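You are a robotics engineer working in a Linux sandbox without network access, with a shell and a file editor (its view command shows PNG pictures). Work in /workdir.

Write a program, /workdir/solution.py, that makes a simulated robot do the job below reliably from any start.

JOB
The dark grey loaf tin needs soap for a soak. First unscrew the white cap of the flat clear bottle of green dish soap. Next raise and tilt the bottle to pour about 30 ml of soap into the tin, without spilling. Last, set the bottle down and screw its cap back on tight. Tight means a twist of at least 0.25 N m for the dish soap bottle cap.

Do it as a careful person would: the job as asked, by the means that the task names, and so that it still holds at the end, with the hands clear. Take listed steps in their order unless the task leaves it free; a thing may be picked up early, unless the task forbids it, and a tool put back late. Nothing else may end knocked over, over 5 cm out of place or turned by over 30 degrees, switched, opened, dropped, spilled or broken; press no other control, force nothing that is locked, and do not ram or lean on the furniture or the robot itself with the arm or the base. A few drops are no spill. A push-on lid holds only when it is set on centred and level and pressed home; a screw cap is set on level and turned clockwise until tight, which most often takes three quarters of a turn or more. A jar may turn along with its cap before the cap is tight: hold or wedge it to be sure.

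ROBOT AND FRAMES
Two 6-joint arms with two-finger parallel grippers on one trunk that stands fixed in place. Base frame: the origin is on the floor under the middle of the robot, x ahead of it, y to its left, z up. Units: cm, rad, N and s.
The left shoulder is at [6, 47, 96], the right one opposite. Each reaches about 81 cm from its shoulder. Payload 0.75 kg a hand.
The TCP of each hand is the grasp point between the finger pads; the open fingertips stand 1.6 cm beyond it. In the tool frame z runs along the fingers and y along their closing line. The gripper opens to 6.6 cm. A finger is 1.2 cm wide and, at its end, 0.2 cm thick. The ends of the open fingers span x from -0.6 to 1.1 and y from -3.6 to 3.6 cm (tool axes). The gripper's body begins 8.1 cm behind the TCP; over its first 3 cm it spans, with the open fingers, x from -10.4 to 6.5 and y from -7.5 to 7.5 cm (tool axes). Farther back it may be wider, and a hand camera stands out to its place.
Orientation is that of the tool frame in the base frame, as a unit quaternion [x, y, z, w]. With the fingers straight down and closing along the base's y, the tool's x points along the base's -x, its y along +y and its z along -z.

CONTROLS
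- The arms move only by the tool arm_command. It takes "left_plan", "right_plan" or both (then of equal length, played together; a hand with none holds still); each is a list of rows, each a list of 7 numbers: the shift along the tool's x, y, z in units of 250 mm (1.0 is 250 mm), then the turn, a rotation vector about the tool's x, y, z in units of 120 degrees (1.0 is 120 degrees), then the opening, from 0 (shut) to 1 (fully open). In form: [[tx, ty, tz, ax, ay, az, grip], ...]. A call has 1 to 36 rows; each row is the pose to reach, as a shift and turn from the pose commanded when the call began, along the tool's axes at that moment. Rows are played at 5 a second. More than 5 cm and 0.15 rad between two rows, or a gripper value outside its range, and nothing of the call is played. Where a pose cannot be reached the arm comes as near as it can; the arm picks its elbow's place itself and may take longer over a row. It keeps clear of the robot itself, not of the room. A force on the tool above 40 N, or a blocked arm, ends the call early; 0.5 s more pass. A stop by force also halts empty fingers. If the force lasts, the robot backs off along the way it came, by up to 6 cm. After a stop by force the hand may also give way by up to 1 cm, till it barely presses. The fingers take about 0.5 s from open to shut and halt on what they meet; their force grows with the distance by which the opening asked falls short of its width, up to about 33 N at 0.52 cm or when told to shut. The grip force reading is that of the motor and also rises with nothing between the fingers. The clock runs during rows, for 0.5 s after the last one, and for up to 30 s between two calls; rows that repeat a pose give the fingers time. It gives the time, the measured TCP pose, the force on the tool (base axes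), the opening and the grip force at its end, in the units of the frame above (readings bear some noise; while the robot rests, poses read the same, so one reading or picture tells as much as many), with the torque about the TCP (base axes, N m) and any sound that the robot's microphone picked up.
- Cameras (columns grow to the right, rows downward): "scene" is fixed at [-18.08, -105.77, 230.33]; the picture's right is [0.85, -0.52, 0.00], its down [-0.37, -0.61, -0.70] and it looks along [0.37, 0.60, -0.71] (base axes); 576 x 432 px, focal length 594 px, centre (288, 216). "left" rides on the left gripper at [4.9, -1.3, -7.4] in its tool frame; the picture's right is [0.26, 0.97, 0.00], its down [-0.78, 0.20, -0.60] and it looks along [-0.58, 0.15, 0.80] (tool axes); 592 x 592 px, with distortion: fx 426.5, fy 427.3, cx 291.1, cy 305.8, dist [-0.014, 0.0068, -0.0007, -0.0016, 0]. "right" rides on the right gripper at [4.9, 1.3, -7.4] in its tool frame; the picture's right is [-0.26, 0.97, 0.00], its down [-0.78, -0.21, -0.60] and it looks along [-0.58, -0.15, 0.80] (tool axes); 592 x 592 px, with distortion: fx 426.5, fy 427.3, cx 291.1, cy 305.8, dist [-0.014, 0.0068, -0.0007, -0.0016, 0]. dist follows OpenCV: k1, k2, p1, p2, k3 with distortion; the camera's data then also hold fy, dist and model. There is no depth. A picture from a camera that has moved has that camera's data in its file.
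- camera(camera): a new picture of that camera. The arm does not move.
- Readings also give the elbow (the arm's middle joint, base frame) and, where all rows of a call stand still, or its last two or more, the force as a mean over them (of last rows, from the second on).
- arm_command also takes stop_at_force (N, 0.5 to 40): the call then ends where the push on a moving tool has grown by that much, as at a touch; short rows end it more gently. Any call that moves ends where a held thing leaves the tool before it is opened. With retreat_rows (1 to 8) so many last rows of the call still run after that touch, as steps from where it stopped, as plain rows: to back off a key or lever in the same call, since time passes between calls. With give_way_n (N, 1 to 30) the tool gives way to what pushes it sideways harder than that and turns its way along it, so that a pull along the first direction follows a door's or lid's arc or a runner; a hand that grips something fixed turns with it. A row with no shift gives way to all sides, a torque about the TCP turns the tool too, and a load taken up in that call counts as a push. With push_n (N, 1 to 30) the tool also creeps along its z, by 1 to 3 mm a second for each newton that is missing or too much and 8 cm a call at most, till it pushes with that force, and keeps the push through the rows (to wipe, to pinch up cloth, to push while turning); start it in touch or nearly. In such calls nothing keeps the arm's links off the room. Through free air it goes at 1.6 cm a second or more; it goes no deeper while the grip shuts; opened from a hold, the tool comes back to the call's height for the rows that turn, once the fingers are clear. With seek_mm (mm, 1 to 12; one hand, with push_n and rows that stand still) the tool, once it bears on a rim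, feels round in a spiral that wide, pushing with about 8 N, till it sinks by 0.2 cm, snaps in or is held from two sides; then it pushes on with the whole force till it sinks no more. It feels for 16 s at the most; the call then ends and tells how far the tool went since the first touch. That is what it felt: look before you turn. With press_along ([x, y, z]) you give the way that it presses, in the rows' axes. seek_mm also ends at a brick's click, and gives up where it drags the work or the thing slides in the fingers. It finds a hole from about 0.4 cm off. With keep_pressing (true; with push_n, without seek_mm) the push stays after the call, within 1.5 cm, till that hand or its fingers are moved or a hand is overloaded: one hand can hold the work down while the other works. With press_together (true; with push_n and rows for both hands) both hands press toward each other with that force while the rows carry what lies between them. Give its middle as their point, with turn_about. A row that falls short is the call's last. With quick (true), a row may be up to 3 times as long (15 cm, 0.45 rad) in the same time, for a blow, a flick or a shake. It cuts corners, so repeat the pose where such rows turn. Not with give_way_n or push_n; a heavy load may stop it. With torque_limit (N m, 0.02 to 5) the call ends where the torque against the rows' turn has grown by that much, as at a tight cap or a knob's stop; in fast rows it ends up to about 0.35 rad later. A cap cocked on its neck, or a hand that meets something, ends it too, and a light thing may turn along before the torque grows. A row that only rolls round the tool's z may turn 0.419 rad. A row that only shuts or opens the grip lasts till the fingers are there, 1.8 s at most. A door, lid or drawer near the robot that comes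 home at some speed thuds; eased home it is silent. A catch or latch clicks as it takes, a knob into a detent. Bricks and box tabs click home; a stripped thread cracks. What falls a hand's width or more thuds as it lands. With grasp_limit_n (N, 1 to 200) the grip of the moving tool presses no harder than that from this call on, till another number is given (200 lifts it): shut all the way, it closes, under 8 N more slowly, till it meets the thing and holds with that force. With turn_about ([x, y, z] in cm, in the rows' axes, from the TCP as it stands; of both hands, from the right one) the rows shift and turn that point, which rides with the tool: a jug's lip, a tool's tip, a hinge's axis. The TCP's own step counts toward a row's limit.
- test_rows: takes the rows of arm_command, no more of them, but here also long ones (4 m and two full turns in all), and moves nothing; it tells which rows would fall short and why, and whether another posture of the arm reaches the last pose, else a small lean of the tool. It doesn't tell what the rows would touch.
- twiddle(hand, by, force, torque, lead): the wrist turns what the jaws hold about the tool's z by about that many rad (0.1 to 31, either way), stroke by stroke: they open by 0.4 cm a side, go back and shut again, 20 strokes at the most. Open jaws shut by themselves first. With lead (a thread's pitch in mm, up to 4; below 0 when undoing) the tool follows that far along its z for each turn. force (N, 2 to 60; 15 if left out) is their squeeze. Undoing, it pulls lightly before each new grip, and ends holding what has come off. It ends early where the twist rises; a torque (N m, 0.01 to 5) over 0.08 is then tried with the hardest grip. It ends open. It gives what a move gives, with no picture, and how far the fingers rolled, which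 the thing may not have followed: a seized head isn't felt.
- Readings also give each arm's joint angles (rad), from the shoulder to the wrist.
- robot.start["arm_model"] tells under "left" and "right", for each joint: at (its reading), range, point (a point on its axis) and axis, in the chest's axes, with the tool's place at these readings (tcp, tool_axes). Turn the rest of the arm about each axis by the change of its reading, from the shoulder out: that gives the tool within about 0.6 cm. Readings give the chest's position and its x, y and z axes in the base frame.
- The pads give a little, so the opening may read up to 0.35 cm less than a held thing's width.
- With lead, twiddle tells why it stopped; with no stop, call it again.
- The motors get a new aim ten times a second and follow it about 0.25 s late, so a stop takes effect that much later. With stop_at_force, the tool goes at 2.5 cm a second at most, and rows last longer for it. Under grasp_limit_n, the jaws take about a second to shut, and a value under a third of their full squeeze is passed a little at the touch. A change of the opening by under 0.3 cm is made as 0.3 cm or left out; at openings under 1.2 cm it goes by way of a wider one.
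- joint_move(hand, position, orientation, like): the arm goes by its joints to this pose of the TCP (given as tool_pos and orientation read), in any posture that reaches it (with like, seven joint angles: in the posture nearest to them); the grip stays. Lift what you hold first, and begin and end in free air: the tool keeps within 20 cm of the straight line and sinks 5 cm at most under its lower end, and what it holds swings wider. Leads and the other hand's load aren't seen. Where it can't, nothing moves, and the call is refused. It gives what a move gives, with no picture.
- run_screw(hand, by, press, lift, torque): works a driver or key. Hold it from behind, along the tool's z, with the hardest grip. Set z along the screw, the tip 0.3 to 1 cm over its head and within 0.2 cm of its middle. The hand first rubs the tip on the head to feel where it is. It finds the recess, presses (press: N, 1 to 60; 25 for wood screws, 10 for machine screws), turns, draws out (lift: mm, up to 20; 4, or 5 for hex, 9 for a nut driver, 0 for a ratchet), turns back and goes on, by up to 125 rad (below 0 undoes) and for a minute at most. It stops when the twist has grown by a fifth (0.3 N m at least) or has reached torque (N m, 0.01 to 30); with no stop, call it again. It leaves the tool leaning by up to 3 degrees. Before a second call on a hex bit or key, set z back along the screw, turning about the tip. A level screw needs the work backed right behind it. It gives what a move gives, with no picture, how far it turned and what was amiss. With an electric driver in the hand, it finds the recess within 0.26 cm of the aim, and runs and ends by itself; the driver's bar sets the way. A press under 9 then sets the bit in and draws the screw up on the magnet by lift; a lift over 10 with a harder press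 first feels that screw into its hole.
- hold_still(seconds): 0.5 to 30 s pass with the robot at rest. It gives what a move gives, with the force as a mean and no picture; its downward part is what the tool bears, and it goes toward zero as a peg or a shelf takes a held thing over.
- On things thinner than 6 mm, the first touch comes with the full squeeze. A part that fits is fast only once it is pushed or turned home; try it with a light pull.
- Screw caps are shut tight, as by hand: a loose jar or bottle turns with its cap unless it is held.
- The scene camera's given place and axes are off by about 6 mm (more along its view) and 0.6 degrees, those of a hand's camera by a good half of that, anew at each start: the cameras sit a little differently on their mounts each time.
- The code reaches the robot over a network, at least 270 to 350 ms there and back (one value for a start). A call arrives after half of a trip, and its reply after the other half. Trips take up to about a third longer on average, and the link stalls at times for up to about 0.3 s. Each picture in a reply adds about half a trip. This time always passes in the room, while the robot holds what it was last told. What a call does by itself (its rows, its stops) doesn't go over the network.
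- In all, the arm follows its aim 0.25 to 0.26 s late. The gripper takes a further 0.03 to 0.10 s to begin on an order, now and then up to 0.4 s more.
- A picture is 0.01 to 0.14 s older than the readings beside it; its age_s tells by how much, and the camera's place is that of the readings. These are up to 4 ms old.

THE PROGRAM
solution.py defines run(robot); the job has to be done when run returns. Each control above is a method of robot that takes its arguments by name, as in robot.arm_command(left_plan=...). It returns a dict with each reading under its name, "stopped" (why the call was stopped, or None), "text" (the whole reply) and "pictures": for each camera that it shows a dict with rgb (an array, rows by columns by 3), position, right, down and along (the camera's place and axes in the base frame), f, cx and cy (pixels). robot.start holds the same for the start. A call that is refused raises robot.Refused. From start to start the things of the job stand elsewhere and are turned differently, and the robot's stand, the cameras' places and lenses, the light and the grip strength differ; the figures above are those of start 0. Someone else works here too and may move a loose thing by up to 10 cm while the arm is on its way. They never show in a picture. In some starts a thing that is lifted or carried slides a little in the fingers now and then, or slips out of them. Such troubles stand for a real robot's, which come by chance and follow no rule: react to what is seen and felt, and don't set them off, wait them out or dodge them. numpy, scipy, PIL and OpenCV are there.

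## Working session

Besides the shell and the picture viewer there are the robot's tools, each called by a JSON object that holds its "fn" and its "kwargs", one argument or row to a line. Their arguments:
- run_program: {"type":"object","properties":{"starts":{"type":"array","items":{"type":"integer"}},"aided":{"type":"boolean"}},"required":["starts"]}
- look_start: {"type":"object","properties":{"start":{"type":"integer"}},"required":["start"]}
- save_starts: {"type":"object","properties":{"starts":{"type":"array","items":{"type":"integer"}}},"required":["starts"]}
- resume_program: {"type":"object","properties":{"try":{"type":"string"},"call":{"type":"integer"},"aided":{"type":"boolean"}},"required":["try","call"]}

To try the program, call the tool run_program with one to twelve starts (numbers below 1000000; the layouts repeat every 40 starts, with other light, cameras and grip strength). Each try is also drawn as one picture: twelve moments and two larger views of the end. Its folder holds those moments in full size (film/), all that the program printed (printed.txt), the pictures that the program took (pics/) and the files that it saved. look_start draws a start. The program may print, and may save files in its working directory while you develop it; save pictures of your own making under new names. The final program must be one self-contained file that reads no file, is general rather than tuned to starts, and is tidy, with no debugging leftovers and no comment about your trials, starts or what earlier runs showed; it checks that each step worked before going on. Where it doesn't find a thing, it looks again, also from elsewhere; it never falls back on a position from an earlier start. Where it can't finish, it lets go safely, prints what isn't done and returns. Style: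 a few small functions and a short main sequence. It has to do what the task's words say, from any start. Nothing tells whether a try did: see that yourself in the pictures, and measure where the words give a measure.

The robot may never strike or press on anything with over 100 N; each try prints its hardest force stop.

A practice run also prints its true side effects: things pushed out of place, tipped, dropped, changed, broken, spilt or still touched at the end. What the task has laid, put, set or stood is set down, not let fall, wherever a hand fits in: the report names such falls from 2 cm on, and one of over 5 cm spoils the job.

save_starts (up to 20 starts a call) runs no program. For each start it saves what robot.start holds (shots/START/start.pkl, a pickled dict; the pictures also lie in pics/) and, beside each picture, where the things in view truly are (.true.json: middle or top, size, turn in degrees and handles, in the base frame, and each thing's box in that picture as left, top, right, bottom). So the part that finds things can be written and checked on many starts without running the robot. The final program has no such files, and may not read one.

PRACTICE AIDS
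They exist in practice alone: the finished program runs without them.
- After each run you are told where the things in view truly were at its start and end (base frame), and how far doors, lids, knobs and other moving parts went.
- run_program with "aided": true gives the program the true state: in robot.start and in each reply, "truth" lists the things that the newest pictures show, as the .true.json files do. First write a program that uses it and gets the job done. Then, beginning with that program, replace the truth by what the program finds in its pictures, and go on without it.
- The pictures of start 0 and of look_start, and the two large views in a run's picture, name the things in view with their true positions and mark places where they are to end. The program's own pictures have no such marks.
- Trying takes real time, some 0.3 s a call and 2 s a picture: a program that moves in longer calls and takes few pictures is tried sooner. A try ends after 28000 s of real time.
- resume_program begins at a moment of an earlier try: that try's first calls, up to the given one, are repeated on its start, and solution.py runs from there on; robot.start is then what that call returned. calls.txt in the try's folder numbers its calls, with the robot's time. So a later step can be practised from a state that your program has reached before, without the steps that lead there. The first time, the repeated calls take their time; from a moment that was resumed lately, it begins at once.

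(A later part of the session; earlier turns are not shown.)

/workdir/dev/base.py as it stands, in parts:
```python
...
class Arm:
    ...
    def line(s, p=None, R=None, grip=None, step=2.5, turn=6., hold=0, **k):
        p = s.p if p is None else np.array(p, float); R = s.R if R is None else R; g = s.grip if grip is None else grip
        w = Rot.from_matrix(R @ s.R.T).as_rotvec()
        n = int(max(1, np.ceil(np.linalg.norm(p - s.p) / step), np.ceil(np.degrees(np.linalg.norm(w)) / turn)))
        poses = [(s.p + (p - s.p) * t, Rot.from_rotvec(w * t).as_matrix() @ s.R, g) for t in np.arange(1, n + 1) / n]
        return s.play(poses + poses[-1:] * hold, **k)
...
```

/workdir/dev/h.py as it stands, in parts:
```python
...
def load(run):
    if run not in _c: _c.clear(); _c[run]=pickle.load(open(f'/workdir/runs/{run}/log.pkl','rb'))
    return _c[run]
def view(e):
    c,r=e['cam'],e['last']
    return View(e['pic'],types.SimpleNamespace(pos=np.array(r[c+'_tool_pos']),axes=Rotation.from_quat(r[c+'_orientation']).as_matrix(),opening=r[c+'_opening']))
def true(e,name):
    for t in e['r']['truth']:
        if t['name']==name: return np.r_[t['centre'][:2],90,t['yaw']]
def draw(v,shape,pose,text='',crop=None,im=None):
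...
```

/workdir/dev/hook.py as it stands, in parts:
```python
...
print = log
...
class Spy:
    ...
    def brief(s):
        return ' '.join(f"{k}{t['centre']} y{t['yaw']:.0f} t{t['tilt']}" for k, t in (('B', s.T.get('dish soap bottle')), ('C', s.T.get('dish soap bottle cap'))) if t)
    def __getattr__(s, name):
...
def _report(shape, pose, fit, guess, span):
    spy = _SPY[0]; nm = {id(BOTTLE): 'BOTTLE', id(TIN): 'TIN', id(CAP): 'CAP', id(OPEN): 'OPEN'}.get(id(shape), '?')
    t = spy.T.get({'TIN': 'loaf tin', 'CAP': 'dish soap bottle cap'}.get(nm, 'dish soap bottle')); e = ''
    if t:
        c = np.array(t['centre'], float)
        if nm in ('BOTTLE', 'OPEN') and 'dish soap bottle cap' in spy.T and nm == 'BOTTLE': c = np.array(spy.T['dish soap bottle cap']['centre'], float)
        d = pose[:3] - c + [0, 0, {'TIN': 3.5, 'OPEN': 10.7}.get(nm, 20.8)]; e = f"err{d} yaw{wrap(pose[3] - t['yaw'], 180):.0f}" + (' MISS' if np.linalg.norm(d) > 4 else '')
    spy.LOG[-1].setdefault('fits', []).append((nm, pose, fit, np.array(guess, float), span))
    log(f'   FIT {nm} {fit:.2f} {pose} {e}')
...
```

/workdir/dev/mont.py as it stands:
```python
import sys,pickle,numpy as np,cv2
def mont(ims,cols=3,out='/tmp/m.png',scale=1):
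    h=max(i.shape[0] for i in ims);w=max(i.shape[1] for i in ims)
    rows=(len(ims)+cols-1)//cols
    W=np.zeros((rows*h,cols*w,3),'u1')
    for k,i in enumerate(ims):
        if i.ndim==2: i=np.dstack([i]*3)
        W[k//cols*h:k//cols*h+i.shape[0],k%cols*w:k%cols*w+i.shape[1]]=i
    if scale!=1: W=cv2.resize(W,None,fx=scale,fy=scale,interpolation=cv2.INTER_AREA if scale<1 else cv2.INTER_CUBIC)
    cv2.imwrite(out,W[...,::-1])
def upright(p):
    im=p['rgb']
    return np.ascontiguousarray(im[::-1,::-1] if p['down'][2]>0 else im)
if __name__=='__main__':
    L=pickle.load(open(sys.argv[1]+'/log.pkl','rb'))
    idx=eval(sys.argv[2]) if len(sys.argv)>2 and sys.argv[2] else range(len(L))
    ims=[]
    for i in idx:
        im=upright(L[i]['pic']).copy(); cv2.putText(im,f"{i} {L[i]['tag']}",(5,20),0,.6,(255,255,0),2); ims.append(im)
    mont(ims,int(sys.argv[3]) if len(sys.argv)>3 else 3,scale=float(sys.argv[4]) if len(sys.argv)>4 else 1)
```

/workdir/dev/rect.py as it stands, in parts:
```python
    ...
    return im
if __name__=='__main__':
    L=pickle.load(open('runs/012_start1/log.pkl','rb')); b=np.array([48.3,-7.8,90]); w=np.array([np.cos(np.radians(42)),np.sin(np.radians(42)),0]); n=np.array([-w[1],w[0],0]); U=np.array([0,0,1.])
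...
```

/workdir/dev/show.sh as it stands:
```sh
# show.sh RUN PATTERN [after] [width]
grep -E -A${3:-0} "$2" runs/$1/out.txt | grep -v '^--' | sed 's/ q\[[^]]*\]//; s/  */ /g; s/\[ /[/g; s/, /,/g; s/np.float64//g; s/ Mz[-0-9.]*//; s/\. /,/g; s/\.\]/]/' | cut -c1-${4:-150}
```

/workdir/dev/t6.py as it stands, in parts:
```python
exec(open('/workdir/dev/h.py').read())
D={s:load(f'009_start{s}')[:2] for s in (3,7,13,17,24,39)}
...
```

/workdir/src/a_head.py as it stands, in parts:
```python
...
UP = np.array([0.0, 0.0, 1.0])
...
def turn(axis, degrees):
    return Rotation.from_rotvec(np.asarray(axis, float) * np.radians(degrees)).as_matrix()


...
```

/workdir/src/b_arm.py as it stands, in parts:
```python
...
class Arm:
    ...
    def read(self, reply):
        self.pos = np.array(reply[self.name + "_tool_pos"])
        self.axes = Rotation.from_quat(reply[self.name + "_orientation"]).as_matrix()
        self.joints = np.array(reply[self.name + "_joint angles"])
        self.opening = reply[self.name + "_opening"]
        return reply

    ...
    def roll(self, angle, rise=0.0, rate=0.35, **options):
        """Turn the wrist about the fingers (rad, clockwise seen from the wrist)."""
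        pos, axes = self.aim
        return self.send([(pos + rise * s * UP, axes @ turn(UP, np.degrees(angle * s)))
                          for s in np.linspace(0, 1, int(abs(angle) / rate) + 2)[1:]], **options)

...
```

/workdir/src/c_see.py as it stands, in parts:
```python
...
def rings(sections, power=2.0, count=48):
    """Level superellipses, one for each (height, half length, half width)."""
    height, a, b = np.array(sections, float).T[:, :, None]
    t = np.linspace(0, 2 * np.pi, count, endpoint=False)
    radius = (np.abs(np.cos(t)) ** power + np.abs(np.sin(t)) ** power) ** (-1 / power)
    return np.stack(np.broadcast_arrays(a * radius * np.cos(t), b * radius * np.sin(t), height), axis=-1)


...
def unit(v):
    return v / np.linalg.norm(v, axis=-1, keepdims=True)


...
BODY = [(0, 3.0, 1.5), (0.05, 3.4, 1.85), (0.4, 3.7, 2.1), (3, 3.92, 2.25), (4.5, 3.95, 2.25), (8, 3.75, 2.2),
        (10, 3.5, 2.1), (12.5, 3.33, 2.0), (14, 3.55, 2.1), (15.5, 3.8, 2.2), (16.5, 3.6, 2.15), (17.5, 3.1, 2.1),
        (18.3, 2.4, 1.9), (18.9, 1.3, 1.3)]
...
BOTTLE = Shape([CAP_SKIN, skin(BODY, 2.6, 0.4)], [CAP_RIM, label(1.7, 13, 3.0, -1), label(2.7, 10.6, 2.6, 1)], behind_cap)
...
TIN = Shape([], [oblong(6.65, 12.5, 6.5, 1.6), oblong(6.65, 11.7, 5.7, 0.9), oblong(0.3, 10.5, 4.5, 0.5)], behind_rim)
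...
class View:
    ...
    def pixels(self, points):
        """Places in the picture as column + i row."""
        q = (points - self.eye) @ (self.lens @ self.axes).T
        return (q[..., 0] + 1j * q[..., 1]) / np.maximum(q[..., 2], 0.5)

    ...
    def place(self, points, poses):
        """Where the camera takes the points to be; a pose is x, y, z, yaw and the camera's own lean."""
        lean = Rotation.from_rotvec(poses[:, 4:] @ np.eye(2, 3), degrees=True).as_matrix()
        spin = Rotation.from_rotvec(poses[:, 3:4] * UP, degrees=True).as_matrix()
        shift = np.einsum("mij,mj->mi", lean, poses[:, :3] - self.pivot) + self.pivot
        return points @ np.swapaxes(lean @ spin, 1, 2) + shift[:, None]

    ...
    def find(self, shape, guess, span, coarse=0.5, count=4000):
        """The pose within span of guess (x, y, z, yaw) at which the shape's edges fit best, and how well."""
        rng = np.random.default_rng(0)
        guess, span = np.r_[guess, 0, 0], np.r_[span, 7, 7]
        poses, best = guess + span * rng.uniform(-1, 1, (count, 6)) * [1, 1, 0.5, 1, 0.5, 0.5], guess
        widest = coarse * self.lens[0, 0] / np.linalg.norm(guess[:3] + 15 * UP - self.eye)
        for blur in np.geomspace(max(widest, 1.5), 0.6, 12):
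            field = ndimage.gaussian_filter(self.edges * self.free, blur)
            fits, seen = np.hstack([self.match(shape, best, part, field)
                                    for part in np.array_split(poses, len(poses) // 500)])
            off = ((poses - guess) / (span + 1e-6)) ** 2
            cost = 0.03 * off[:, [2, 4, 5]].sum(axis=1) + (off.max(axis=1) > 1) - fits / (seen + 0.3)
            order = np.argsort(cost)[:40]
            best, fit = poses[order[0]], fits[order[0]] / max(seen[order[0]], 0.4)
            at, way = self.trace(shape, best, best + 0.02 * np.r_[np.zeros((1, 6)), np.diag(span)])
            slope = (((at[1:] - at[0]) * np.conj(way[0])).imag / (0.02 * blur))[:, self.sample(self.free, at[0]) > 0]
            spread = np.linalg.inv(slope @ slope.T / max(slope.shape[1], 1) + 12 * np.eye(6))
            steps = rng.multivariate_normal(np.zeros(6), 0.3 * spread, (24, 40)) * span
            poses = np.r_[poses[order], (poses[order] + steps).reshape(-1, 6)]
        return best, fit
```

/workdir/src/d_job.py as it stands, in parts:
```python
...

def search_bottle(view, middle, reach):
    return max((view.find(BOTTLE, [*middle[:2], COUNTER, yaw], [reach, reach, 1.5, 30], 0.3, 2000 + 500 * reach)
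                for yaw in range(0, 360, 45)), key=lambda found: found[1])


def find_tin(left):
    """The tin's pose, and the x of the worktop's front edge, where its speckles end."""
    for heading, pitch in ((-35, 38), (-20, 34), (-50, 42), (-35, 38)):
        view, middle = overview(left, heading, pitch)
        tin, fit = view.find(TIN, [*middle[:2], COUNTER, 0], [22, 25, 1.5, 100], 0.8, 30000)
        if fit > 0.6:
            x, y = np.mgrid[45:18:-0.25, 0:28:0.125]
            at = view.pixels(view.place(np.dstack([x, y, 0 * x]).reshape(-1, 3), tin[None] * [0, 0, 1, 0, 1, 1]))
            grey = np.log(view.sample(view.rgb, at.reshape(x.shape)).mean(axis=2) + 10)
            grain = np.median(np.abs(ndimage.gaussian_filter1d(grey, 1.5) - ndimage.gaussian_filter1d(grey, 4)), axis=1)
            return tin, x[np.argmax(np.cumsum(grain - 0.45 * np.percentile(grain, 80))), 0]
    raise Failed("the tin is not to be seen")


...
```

```bash
cd /workdir && sed -i 's/field = ndimage.gaussian_filter(self.edges \* self.free, blur)/field = ndimage.gaussian_filter(self.edges * self.free, blur) * self.free/' src/c_see.py && cat > dev/level.py <<'E'
exec(open('/workdir/dev/h.py').read())
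def strip(run,s=50,h1=8.5):
    e=load(run)[-1]; v=view(e); g=true(e,'dish soap bottle')
    pose,fit=max((v.find(BOTTLE,g+[0,0,0,k],[3,3,1.5,15],0.3) for k in (0,180)),key=lambda f:f[1])
    d=turn(UP,-pose[3])@(pose[:3]-v.eye); d[2]=0; d=unit(d); u=np.array([d[1],-d[0],0])
    U,H=np.meshgrid(np.arange(-4.3,4.3,1/s),np.arange(h1,-.7,-1/s))
    at=v.pixels(v.place((U[...,None]*u+H[...,None]*UP).reshape(-1,3),pose[None])[0]).reshape(U.shape)
    im=cv2.remap(v.rgb,at.real.astype('f4'),at.imag.astype('f4'),cv2.INTER_CUBIC); im=(255*(np.clip(im,0,255)/255)**.55).astype('u1')
    for j in np.arange(0,h1,.5):
        y=int((h1-j)*s); L=25 if j%1==0 else 12
        for x in (0,im.shape[1]-L): cv2.line(im,(x,y),(x+L,y),(255,0,255),1)
        if j%1==0: cv2.putText(im,str(int(j)),(3,y-3),0,.45,(255,255,0),1)
    cv2.putText(im,f'{run} {fit:.2f} eye{v.eye[2]-90:.1f}',(30,14),0,.5,(255,255,0),1); return im
if __name__=='__main__':
    n=int(sys.argv[1]); mont([strip(r,*([int(sys.argv[2])])) for r in sys.argv[3:]],n)
E
python dev/level.py 4 45 018_start17 019_start17 018_start25 019_start25; sh dev/show.sh 019_start17 "unscrew|park|watch_tin<|overview<find_tin<aim" | grep " l " | sed 's/ F\[[^]]*\]//; s/B\[.*C\[/C[/' | tail -26 | cut -c1-110
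```

```text
84 256s l go<grip_cap<unscrew [37.54 23.55 113.97] o6.6 C[37.2,23.6,110.9] y68 t2 
85 258s l go<grip_cap<unscrew [37.18 23.7 114.5 ] o6.6 C[37.2,23.6,110.9] y68 t2 
86 259s l go<grip_cap<unscrew [37.15 23.65 112.33] o6.6 C[37.2,23.6,110.9] y68 t2 
87 260s l rest<grip_cap<unscrew [37.24 23.77 112.28] o6.6 C[37.2,23.6,110.9] y68 t2 
88 262s l fingers<grip_cap<unscrew [37.24 23.76 112.28] o2.91 C[37.3,23.7,110.8] y68 t2 
90 267s l roll<unscrew [36.94 23.81 112.44] o2.91 C[37.0,23.7,111.0] y-132 t3 
91 268s l fingers<unscrew [37.05 23.77 112.48] o5.31 C[37.1,23.7,111.0] y-132 t3 
92 271s l roll<unscrew [37.1 23.75 112.53] o5.31 C[37.2,23.7,111.0] y-132 t2 
93 272s l fingers<unscrew [37.1 23.77 112.54] o2.94 C[37.2,23.7,111.0] y-132 t2 
94 276s l roll<unscrew [37.05 23.78 112.97] o2.94 C[37.1,23.8,111.5] y34 t4 
95 278s l roll<unscrew [37.04 23.81 113.12] o2.94 C[37.1,23.7,111.6] y-172 t3 
96 280s l go<unscrew [37.16 23.79 114.17] o2.94 C[37.2,23.7,112.7] y-172 t3 
97 281s l fingers<unscrew [37.18 23.78 114.2 ] o2.94 C[37.2,23.7,112.7] y-172 t3 
99 284s l go<unscrew [37.23 23.76 116.27] o2.94 C[37.3,23.7,114.8] y-172 t3 
100 292s l go<park<unscrew [24.82 39.27 120.25] o2.94 C[24.8,39.2,118.8] y42 t2 
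109 317s l go<watch_tin<aim_mouth<pour [57.05 22.46 109.12] o2.94 C[57.4,21.9,107.5] y141 t22 
110 318s l rest<watch_tin<aim_mouth<pour [56.99 22.48 109.32] o2.94 C[57.4,21.9,107.7] y141 t22 
112 327s l go<overview<find_tin<aim_mouth<pour [47.18 21.7 124.78] o2.91 C[48.1,20.9,123.3] y-22 t40 
113 333s l go<overview<find_tin<aim_mouth<pour [37.99 24.48 133.94] o2.91 C[39.3,23.4,132.6] y-134 t49 
117 344s l go<watch_tin<aim_mouth<pour [51.17 21.58 121.55] o2.88 C[52.1,20.7,119.7] y29 t35 
118 350s l go<watch_tin<aim_mouth<pour [58.57 23.07 109.53] o2.88 C[59.0,22.4,107.5] y142 t22 
119 351s l rest<watch_tin<aim_mouth<pour [58.72 23.4 109.64] o2.88 C[59.2,22.7,107.6] y143 t22 
123 357s l go<watch_tin<aim_mouth<pour [56.94 23.46 108.41] o2.88 C[57.4,22.8,106.3] y143 t22 
124 358s l rest<watch_tin<aim_mouth<pour [56.93 23.5 107.67] o2.88 C[57.4,22.8,105.6] y144 t21 
174 410s l go<park<set_down [25.07 39.15 120.16] o2.88 C[25.2,39.1,117.9] y43 t4 
209 486s l go<park<let_go [24.29 38.93 120.38] o6.6 C[37.2,23.8,110.8] y-81 t3 
```

View /tmp/m.png

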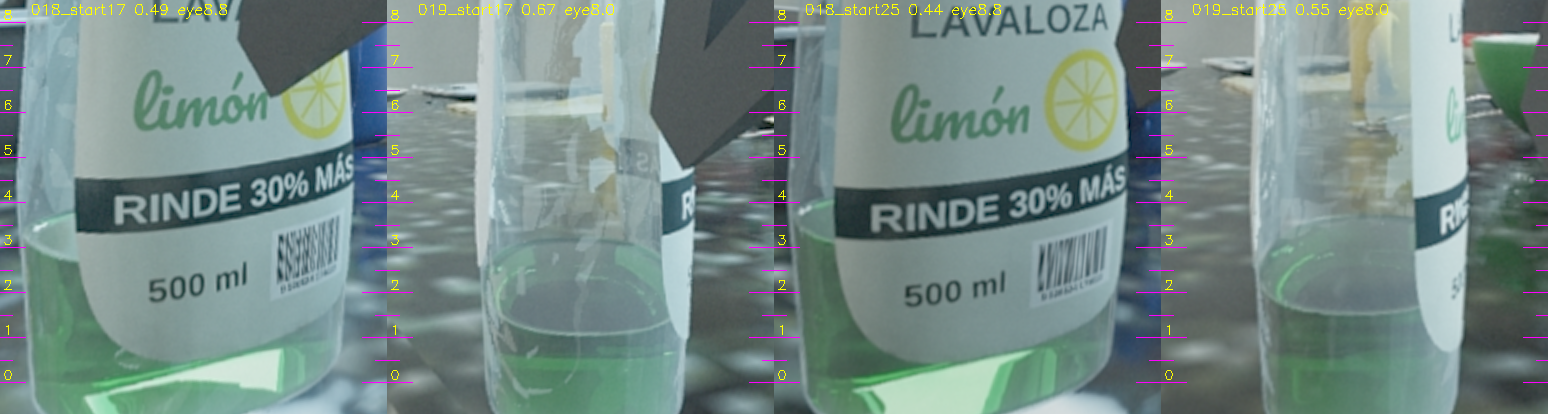

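```bash
cd /workdir && cat > dev/level2.py <<'E'
exec(open('/workdir/dev/h.py').read())
def level(run,show=None):
    e=load(run)[-1]; v=view(e); g=true(e,'dish soap bottle')
    pose,fit=max((v.find(BOTTLE,g+[0,0,0,k],[3,3,1.5,15],0.3) for k in (0,180)),key=lambda f:f[1])
    field=ndimage.gaussian_filter(v.edges,.7)*v.free; hs=np.arange(1.2,9,.02); sc=[]
    eye=turn(UP,-pose[3])@(v.eye-pose[:3])
    for h in hs:
        a,b=(np.interp(h,*np.transpose(BODY)[[0,k]])-.12 for k in (1,2)); P=rings([(h,a,b)],2.6,200)[0]
        # leave out what lies behind the labels
        t=(np.sign(eye[1])*2.0-eye[1])/(P[:,1]-eye[1]+1e-9); x=eye[0]+t*(P[:,0]-eye[0])
        ok=~((np.abs(x)<3.1)&(t<1.05)&(abs(eye[1])>2.2)); 
        at=v.pixels(v.place(P,pose[None])[0]); w=np.roll(at,-1)-np.roll(at,1); w/=abs(w)
        f=ndimage.map_coordinates(field.real,[at.imag,at.real],order=1)+1j*ndimage.map_coordinates(field.imag,[at.imag,at.real],order=1)
        ok&=abs(w.imag)<.7
        sc.append(-np.mean((f*np.conj(w)**2).real[ok]) if ok.any() else 0)
    sc=np.array(sc); pk=[i for i in np.argsort(-sc) if sc[i]==sc[max(i-10,0):i+11].max()][:3]
    print(run,f'fit{fit:.2f}',' '.join(f'{hs[i]:.2f}({sc[i]:.2f})' for i in pk))
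for r in sys.argv[1:]: level(r)
E
python dev/level2.py 018_start17 019_start17 018_start25 019_start25 018_start{0,2,9,13,16,18,30,31,37,39}; grep -E " r " runs/019_start17/out.txt | grep -E "o(2|3)\.[0-9]+ " | python -c "
import sys,re,numpy as np
o=[]
for l in sys.stdin:
    t=l.split()[1]; p=np.array(re.search(r'\[([^\]]*)\]',l)[1].split(),float); b=np.array(eval(re.search(r'B(\[[^\]]*\])',l)[1])); o.append(f'{t}:{p[2]-b[2]:.1f}')
print(' '.join(o[::2]))"
```

```text
018_start17 fit0.49 3.76(0.47) 4.30(0.18) 8.18(0.13)
019_start17 fit0.67 2.36(0.50) 4.06(0.16) 1.22(0.13)
018_start25 fit0.44 4.10(0.59) 7.94(0.26) 8.28(0.22)
019_start25 fit0.55 2.92(0.27) 4.86(0.07) 1.76(0.06)
018_start0 fit0.46 3.68(0.54) 5.20(0.13) 4.22(0.11)
018_start2 fit0.42 3.50(0.55) 2.18(0.20) 1.72(0.07)
018_start9 fit0.47 4.60(0.48) 2.18(0.23) 6.02(0.01)
018_start13 fit0.47 4.60(0.87) 5.20(0.29) 1.98(0.18)
018_start16 fit0.47 2.62(0.57) 8.24(0.38) 1.78(-0.02)
018_start18 fit0.45 4.24(0.79) 5.10(0.30) 3.50(0.21)
018_start30 fit0.43 5.36(0.25) 4.94(0.15) 2.50(0.13)
018_start31 fit0.47 4.10(0.36) 2.18(0.30) 1.34(0.22)
018_start37 fit0.46 3.88(0.18) 3.02(0.10) 4.86(0.08)
018_start39 fit0.43 4.34(0.88) 8.96(0.70) 5.30(0.42)
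83s:10.8 88s:10.7 93s:10.9 96s:10.9 101s:11.0 104s:11.0 230s:-0.2 264s:-0.2 294s:-0.2 297s:-0.2 306s:-1.0 310s:-0.5 335s:-0.6 354s:-0.6 361s:-0.5 365s:-0.5 368s:-0.4 372s:-0.3 375s:-0.3 378s:-0.2 381s:-0.2 384s:-0.1 388s:-0.1 392s:-0.1 395s:-0.0 400s:-0.5 412s:-0.8 419s:-0.2 424s:-0.2 428s:-0.2 431s:-0.2 438s:-0.1
```

```bash
cd /workdir && cat > dev/redo.py <<'E'
exec(open('/workdir/dev/h.py').read())
src=open('/workdir/src/d_job.py').read(); exec(src[src.index('def search_bottle'):src.index('def find_tin')])
pat=sys.argv[1]
for run in sys.argv[2:]:
    out=[]
    for i,e in enumerate(load(run)):
        import re
        if not re.search(pat,e['tag']): continue
        for nm,pose,fit,g,sp in e.get('fits',[]):
            v=view(e); t=true(e,'loaf tin' if nm=='TIN' else 'dish soap bottle')
            if nm=='BOTTLE' and np.isscalar(sp): p,f=search_bottle(v,g,sp)
            elif nm=='TIN': p,f=v.find(TIN,g,sp,*((0.8,30000) if sp[0]>15 else (0.6,20000)))
            else: continue
            out.append(f"{i}{nm[0]} {fit:.2f}/{np.linalg.norm(pose[:2]-t[:2]):.1f}>{f:.2f}/{np.linalg.norm(p[:2]-t[:2]):.1f}")
    print(run,'  '.join(out),flush=True)
E
(python dev/redo.py "find_bottle<fetch|watch|find_tin<aim" 019_start{9,0,17} > /tmp/r1 &  python dev/redo.py "find_bottle<fetch" 019_start{2,13,16,18,30,31,39,25} > /tmp/r2; wait); cat /tmp/r1 /tmp/r2; cat > /tmp/a.py <<'E'
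exec(open('/workdir/dev/h.py').read())
ims=[]
L=load('019_start9')
for i in (1,2,4,8):
    e=L[i]; v=view(e); nm,pose,fit,g,sp=e['fits'][-1]
    ims.append(cv2.resize(draw(v,BOTTLE,pose,f'{i} {fit:.2f}'),(400,400),interpolation=cv2.INTER_AREA))
mont(ims,4)
E
python /tmp/a.py
```

```text
019_start9 1B 0.78/26.6>0.78/26.4  2B 0.61/17.2>0.61/17.3  3B 0.32/14.6>0.32/14.7  4B 0.69/26.5>0.69/26.7  5B 0.37/27.5>0.35/27.9  6B 0.45/31.0>0.44/31.0  7B 0.28/30.0>0.28/30.0  8B 0.66/1.6>0.65/1.1  9B 0.68/1.5>0.68/1.4  10B 0.70/1.2>0.70/1.2
019_start0 1B 0.56/1.9>0.56/1.9  2B 0.68/1.2>0.68/1.2  3B 0.62/1.2>0.62/1.2  16T 0.18/9.5>0.77/1.6  17T 0.17/25.2>0.64/1.5  18T 0.43/11.5>0.43/11.4  19T 0.45/16.7>0.51/4.3  20T 0.63/1.0>0.63/1.4  21T 0.76/1.6>0.76/1.6  22T 0.14/11.6>0.82/1.4  23T 0.61/0.5>0.63/0.9  24T 0.14/11.6>0.76/1.5  25T 0.63/1.0>0.62/0.7
019_start17 2B 0.61/1.3>0.62/1.1  3B 0.65/2.6>0.66/2.5  4B 0.69/2.5>0.69/2.5  17T 0.11/9.4>0.62/0.4  18T 0.66/1.9>0.66/1.8  19T 0.71/0.5>0.71/0.7  20T 0.72/0.5>0.72/0.6
019_start2 1B 0.59/0.8>0.59/0.8  2B 0.61/1.7>0.61/1.7  3B 0.62/1.7>0.62/1.7
019_start13 1B 0.65/2.2>0.66/2.5  2B 0.69/1.0>0.70/1.0  3B 0.69/1.1>0.69/1.1
019_start16 1B 0.69/0.9>0.70/1.2  2B 0.39/9.0>0.43/10.7  3B 0.34/8.3>0.34/8.3  4B 0.67/2.0>0.66/2.0  5B 0.69/2.0>0.69/2.0
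019_start18 1B 0.66/0.6>0.65/0.4  2B 0.68/0.9>0.68/0.9  3B 0.66/0.7>0.66/0.7
019_start30 3B 0.68/21.7>0.67/22.0  4B 0.57/12.4>0.50/30.8  5B 0.35/9.4>0.35/9.7  6B 0.74/24.1>0.72/2.9  7B 0.39/26.9>0.39/26.9  8B 0.63/12.5>0.62/12.3  9B 0.32/10.9>0.32/10.7  10B 0.64/2.3>0.64/2.6  11B 0.69/1.7>0.70/1.8  12B 0.65/1.7>0.65/1.7
019_start31 1B 0.63/1.1>0.63/0.6  2B 0.65/2.0>0.65/2.1  3B 0.68/2.2>0.67/2.2
019_start39 1B 0.60/0.8>0.60/0.8  2B 0.65/3.3>0.65/3.4  3B 0.63/2.6>0.63/2.7
019_start25 1B 0.62/0.4>0.62/0.4  2B 0.65/1.3>0.65/1.3  3B 0.69/1.3>0.69/1.3
```

View /tmp/m.png

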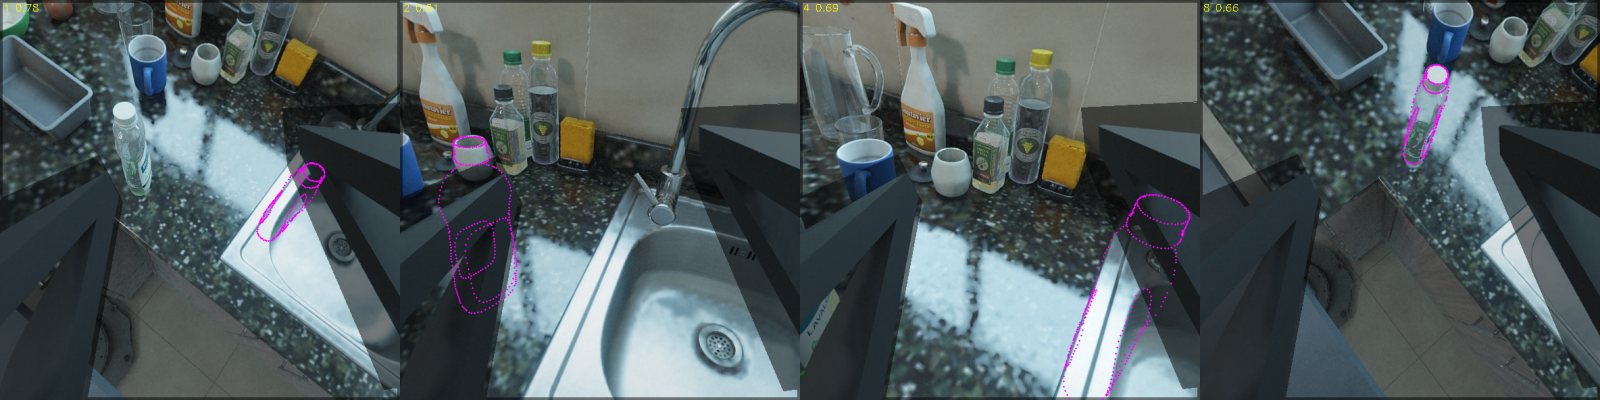

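```bash
cd /workdir; ls; ls runs | tail -30; cat build.sh; cat src/a_head.py; cat src/b_arm.py
```

```text
__pycache__
build.sh
dev
pics
runs
shots
solution.py
src
src_v1
start0
tab.py
013_start24
013_start3
014_start1
015_start1
016_start1
017_start1
018_start0
018_start13
018_start16
018_start17
018_start18
018_start2
018_start25
018_start30
018_start31
018_start37
018_start39
018_start9
019_start0
019_start13
019_start16
019_start17
019_start18
019_start2
019_start25
019_start30
019_start31
019_start37
019_start39
019_start9
cd /workdir; cat src/a_head.py src/b_arm.py src/c_see.py src/d_job.py $@ > solution.py; python -m py_compile solution.py
"""Pour about 30 ml of dish soap into the loaf tin and close the bottle again.

The right hand carries, holds and tilts the bottle; the left hand works the cap and watches.
Lengths are in cm; angles are in degrees, except for joints and turns of the cap (rad).
"""
import cv2
import numpy as np
from scipy import ndimage, optimize
from scipy.spatial.transform import Rotation

UP = np.array([0.0, 0.0, 1.0])
COUNTER = 90.0                       # height of the worktop
CAP_RADIUS, CAP_HEIGHT, CAP_TOP = 1.5, 1.8, 21.7
MOUTH_HEIGHT, GRIP_HEIGHT = 21.3, 10.0
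SOAP = 30.0                          # ml
FILM = 0.3                           # depth of a puddle of soap
POUR_REACH = 79.0                    # of the bottle's mouth from the right shoulder, with some to spare
TIN_SIZE = (25.0, 13.0, 7.0)


class Failed(Exception):
    """A step didn't work and can't be tried again."""


class Slipped(Failed):
    """A hand has lost what it held."""


def turn(axis, degrees):
    return Rotation.from_rotvec(np.asarray(axis, float) * np.radians(degrees)).as_matrix()


def ahead(heading):
    return turn(UP, heading)[:, 0]


def attitude(heading, pitch, roll=0.0):
    """Tool axes with the fingers along heading, pitch below level; at roll 0 the camera is underneath."""
    return turn(UP, heading) @ turn([0, 1, 0], 90 + pitch) @ turn(UP, roll)


def wrap(angle, period):
    return (angle + period / 2) % period - period / 2


# ---------------------------------------------------------------- arms

class Arm:
    """One arm: its kinematics, its last readings, and moves that make up for joint friction."""
    UPPER, FORE, HAND, CRANK = 30.59, 29.99, 19.97, 0.196

    def __init__(self, robot, name):
        self.robot, self.name = robot, name
        self.side = 1 if name == "right" else -1
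        self.shoulder = np.array([6.0, -47.0 * self.side, 96.0])
        self.lag = np.radians([[-0.15, 0.1, 0, -0.1, 0, -0.2, 0], [0.2, 2.2, 0, 1.0, 0, 0.4, 0]])
        self.way = np.zeros(7, int)          # row of self.lag that holds for each joint
        self.grip = 1.0
        self.read(robot.start)
        self.aim = (self.pos, self.axes)

    def read(self, reply):
        self.pos = np.array(reply[self.name + "_tool_pos"])
        self.axes = Rotation.from_quat(reply[self.name + "_orientation"]).as_matrix()
        self.joints = np.array(reply[self.name + "_joint angles"])
        self.opening = reply[self.name + "_opening"]
        return reply

    def facing(self, point):
        return np.degrees(np.arctan2(point[1] - self.shoulder[1], point[0] - self.shoulder[0]))

    def distance(self, points):
        return np.linalg.norm((points - self.shoulder)[..., :2], axis=-1)

    def stretch(self, pos, axes):
        """Distance of the wrist from the shoulder as a share of the most there is."""
        return np.linalg.norm(pos - self.HAND * axes[:, 2] - self.shoulder) / (self.UPPER + self.FORE)

    def pose_of(self, q):
        pan, upper, fore = self.side * q[0], q[1] + self.CRANK, q[1] + q[3]
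        axes = (Rotation.from_euler("ZY", [pan, fore])
                * Rotation.from_euler("ZYZ", [self.side * q[4], q[5], self.side * q[6]])).as_matrix()
        out = self.UPPER * np.sin(upper) + self.FORE * np.sin(fore)
        high = self.UPPER * np.cos(upper) + self.FORE * np.cos(fore)
        return self.shoulder + [out * np.cos(pan), out * np.sin(pan), high] + self.HAND * axes[:, 2], axes

    def joints_for(self, pos, axes):
        if self.stretch(pos, axes) > 0.999:
            raise Failed(f"the {self.name} arm can't reach {np.round(pos)}")
        wrist = pos - self.HAND * axes[:, 2] - self.shoulder
        a, b, d = self.UPPER, self.FORE, np.linalg.norm(wrist)
        pan, lean = np.arctan2(wrist[1], wrist[0]), np.arccos(wrist[2] / d)
        upper = lean - np.arccos((a * a + d * d - b * b) / (2 * a * d)) - self.CRANK
        fore = lean + np.arccos((b * b + d * d - a * a) / (2 * b * d))
        m = Rotation.from_euler("ZY", [pan, fore]).as_matrix().T @ axes
        twist, bend = np.arctan2(m[1, 2], m[0, 2]), np.arccos(np.clip(m[2, 2], -1, 1))
        roll = np.arctan2(m[1, 0] - m[0, 1], m[0, 0] + m[1, 1]) - twist
        options = [np.array([self.side * pan, upper, 0, fore - upper, self.side * wrap(twist + flip, 2 * np.pi),
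                             sign * bend, self.side * wrap(roll - flip, 2 * np.pi)])
                   for flip, sign in ((0, 1), (np.pi, -1))]
        return min(options, key=lambda q: abs(q[4] - self.joints[4]) + 1.5 * (q[5] * self.joints[5] < 0))

    def send(self, poses, **options):
        """Play poses as they are; returns why the arm stopped early, or None."""
        while poses:
            (pos, axes), rows = self.aim, []
            for p, r in poses[:36]:
                spin = Rotation.from_matrix(axes.T @ r).as_rotvec(degrees=True)
                if np.linalg.norm(spin) > 170:
                    break
                rows.append([*(axes.T @ (p - pos) / 25), *spin / 120, self.grip])
            reply = self.read(self.robot.arm_command(**{self.name + "_plan": np.array(rows).tolist()}, **options))
            if reply["stopped"]:
                self.aim = (self.pos, self.axes)
                return reply["stopped"]
            self.aim, poses = poses[len(rows) - 1], poses[len(rows):]
        return None

    def drive(self, goal, step=4.0):
        """Go by the joints, asking for as much more as friction will hold each of them back."""
        self.way = np.where(np.abs(goal - self.joints) > 0.0015, goal < self.joints, self.way)
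        first, end = np.array([self.joints, goal]) - self.lag[self.way, range(7)]
        length = np.linalg.norm(self.pose_of(end)[0] - self.pose_of(first)[0])
        count = int(1.6 * max(length / step, np.abs(end - first).max() / 0.13)) + 2
        poses = [self.aim]
        for share in 0.5 - 0.5 * np.cos(np.linspace(0, np.pi, count + 1)[1:]):
            poses += between(poses[-1], self.pose_of(first + share * (end - first)))
        stopped = self.send(poses[1:])
        if stopped:
            raise (Slipped if "left the tool" in stopped else Failed)(f"the {self.name} arm was stopped: {stopped}")
        return end

    def go(self, pos, axes=None, within=0.6, step=4.0):
        """Move through free air, and again while the readings are too far off."""
        goal = self.joints_for(np.asarray(pos, float), self.axes if axes is None else axes)
        for _ in range(4):
            for_real = np.abs(goal - self.joints) > 0.0015
            asked = self.drive(goal, step)
            for j in (0, 1, 3, 5):
                if for_real[j]:
                    self.lag[self.way[j], j] = np.clip(self.joints[j] - asked[j], -0.1, 0.1)
            if np.linalg.norm(self.pos - self.pose_of(goal)[0]) < within:
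                break

    def rest(self, press=0.0):
        """Take the strain off the joints, which would creep under it; bear down by press instead."""
        pos, axes = self.pose_of(self.joints - self.lag.mean(axis=0))
        self.send(between(self.aim, (pos - press * UP, axes)))

    def bear_down(self, poses, **options):
        """Play poses while the tool creeps along its fingers to keep a light push."""
        height = self.pos[2]
        stopped = self.send(poses, push_n=2, **options)
        if not stopped:
            self.aim = (self.aim[0] + (self.pos[2] - height) * UP, self.aim[1])
        return stopped

    def glide(self, pos, axes):
        """Carry something along the straight line."""
        for pose in between((self.pos, self.axes), (pos, axes))[1:-1:2]:
            self.drive(self.joints_for(*pose), step=2.5)
        self.go(pos, axes, step=2.5)

    def roll(self, angle, rise=0.0, rate=0.35, **options):
        """Turn the wrist about the fingers (rad, clockwise seen from the wrist)."""
        pos, axes = self.aim
        return self.send([(pos + rise * s * UP, axes @ turn(UP, np.degrees(angle * s)))
                          for s in np.linspace(0, 1, int(abs(angle) / rate) + 2)[1:]], **options)

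    def fingers(self, grip):
        self.grip = grip
        self.send([self.aim] * 2)
        return self.opening

    def lower(self, pos, axes):
        """Sink to pos, and on until what the hand holds bears on something."""
        self.drive(self.joints_for(pos, axes), step=0.6)
        for _ in range(6):
            height = self.pos[2]
            self.send([(self.aim[0] - drop * UP, self.aim[1]) for drop in (0.3, 0.6, 0.9)])
            if height - self.pos[2] < 0.3:
                return
        raise Failed(f"what the {self.name} hand holds found no footing")

    def stir(self, radius):
        """Lead the fingertips round a small circle from the wrist, which has the least friction, bearing down."""
        pos, axes = self.aim
        leans = [turn(ahead(way), np.degrees(radius / self.HAND)) @ axes for way in range(0, 361, 36)]
        self.bear_down([(pos + self.HAND * (lean - axes)[:, 2], lean) for lean in leans + [axes]])

    def look(self):
        return View(self.robot.camera(camera=self.name)["pictures"][self.name], self)


def between(start, end):
    """Poses on the straight way to end, each within a row's reach of the one before."""
    shift, spin = end[0] - start[0], Rotation.from_matrix(end[1] @ start[1].T)
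    count = int(max(np.linalg.norm(shift) / 4.8, spin.magnitude() / 0.145)) + 1
    return [(start[0] + shift * s, (spin ** s).as_matrix() @ start[1]) for s in np.arange(1, count + 1) / count]
```

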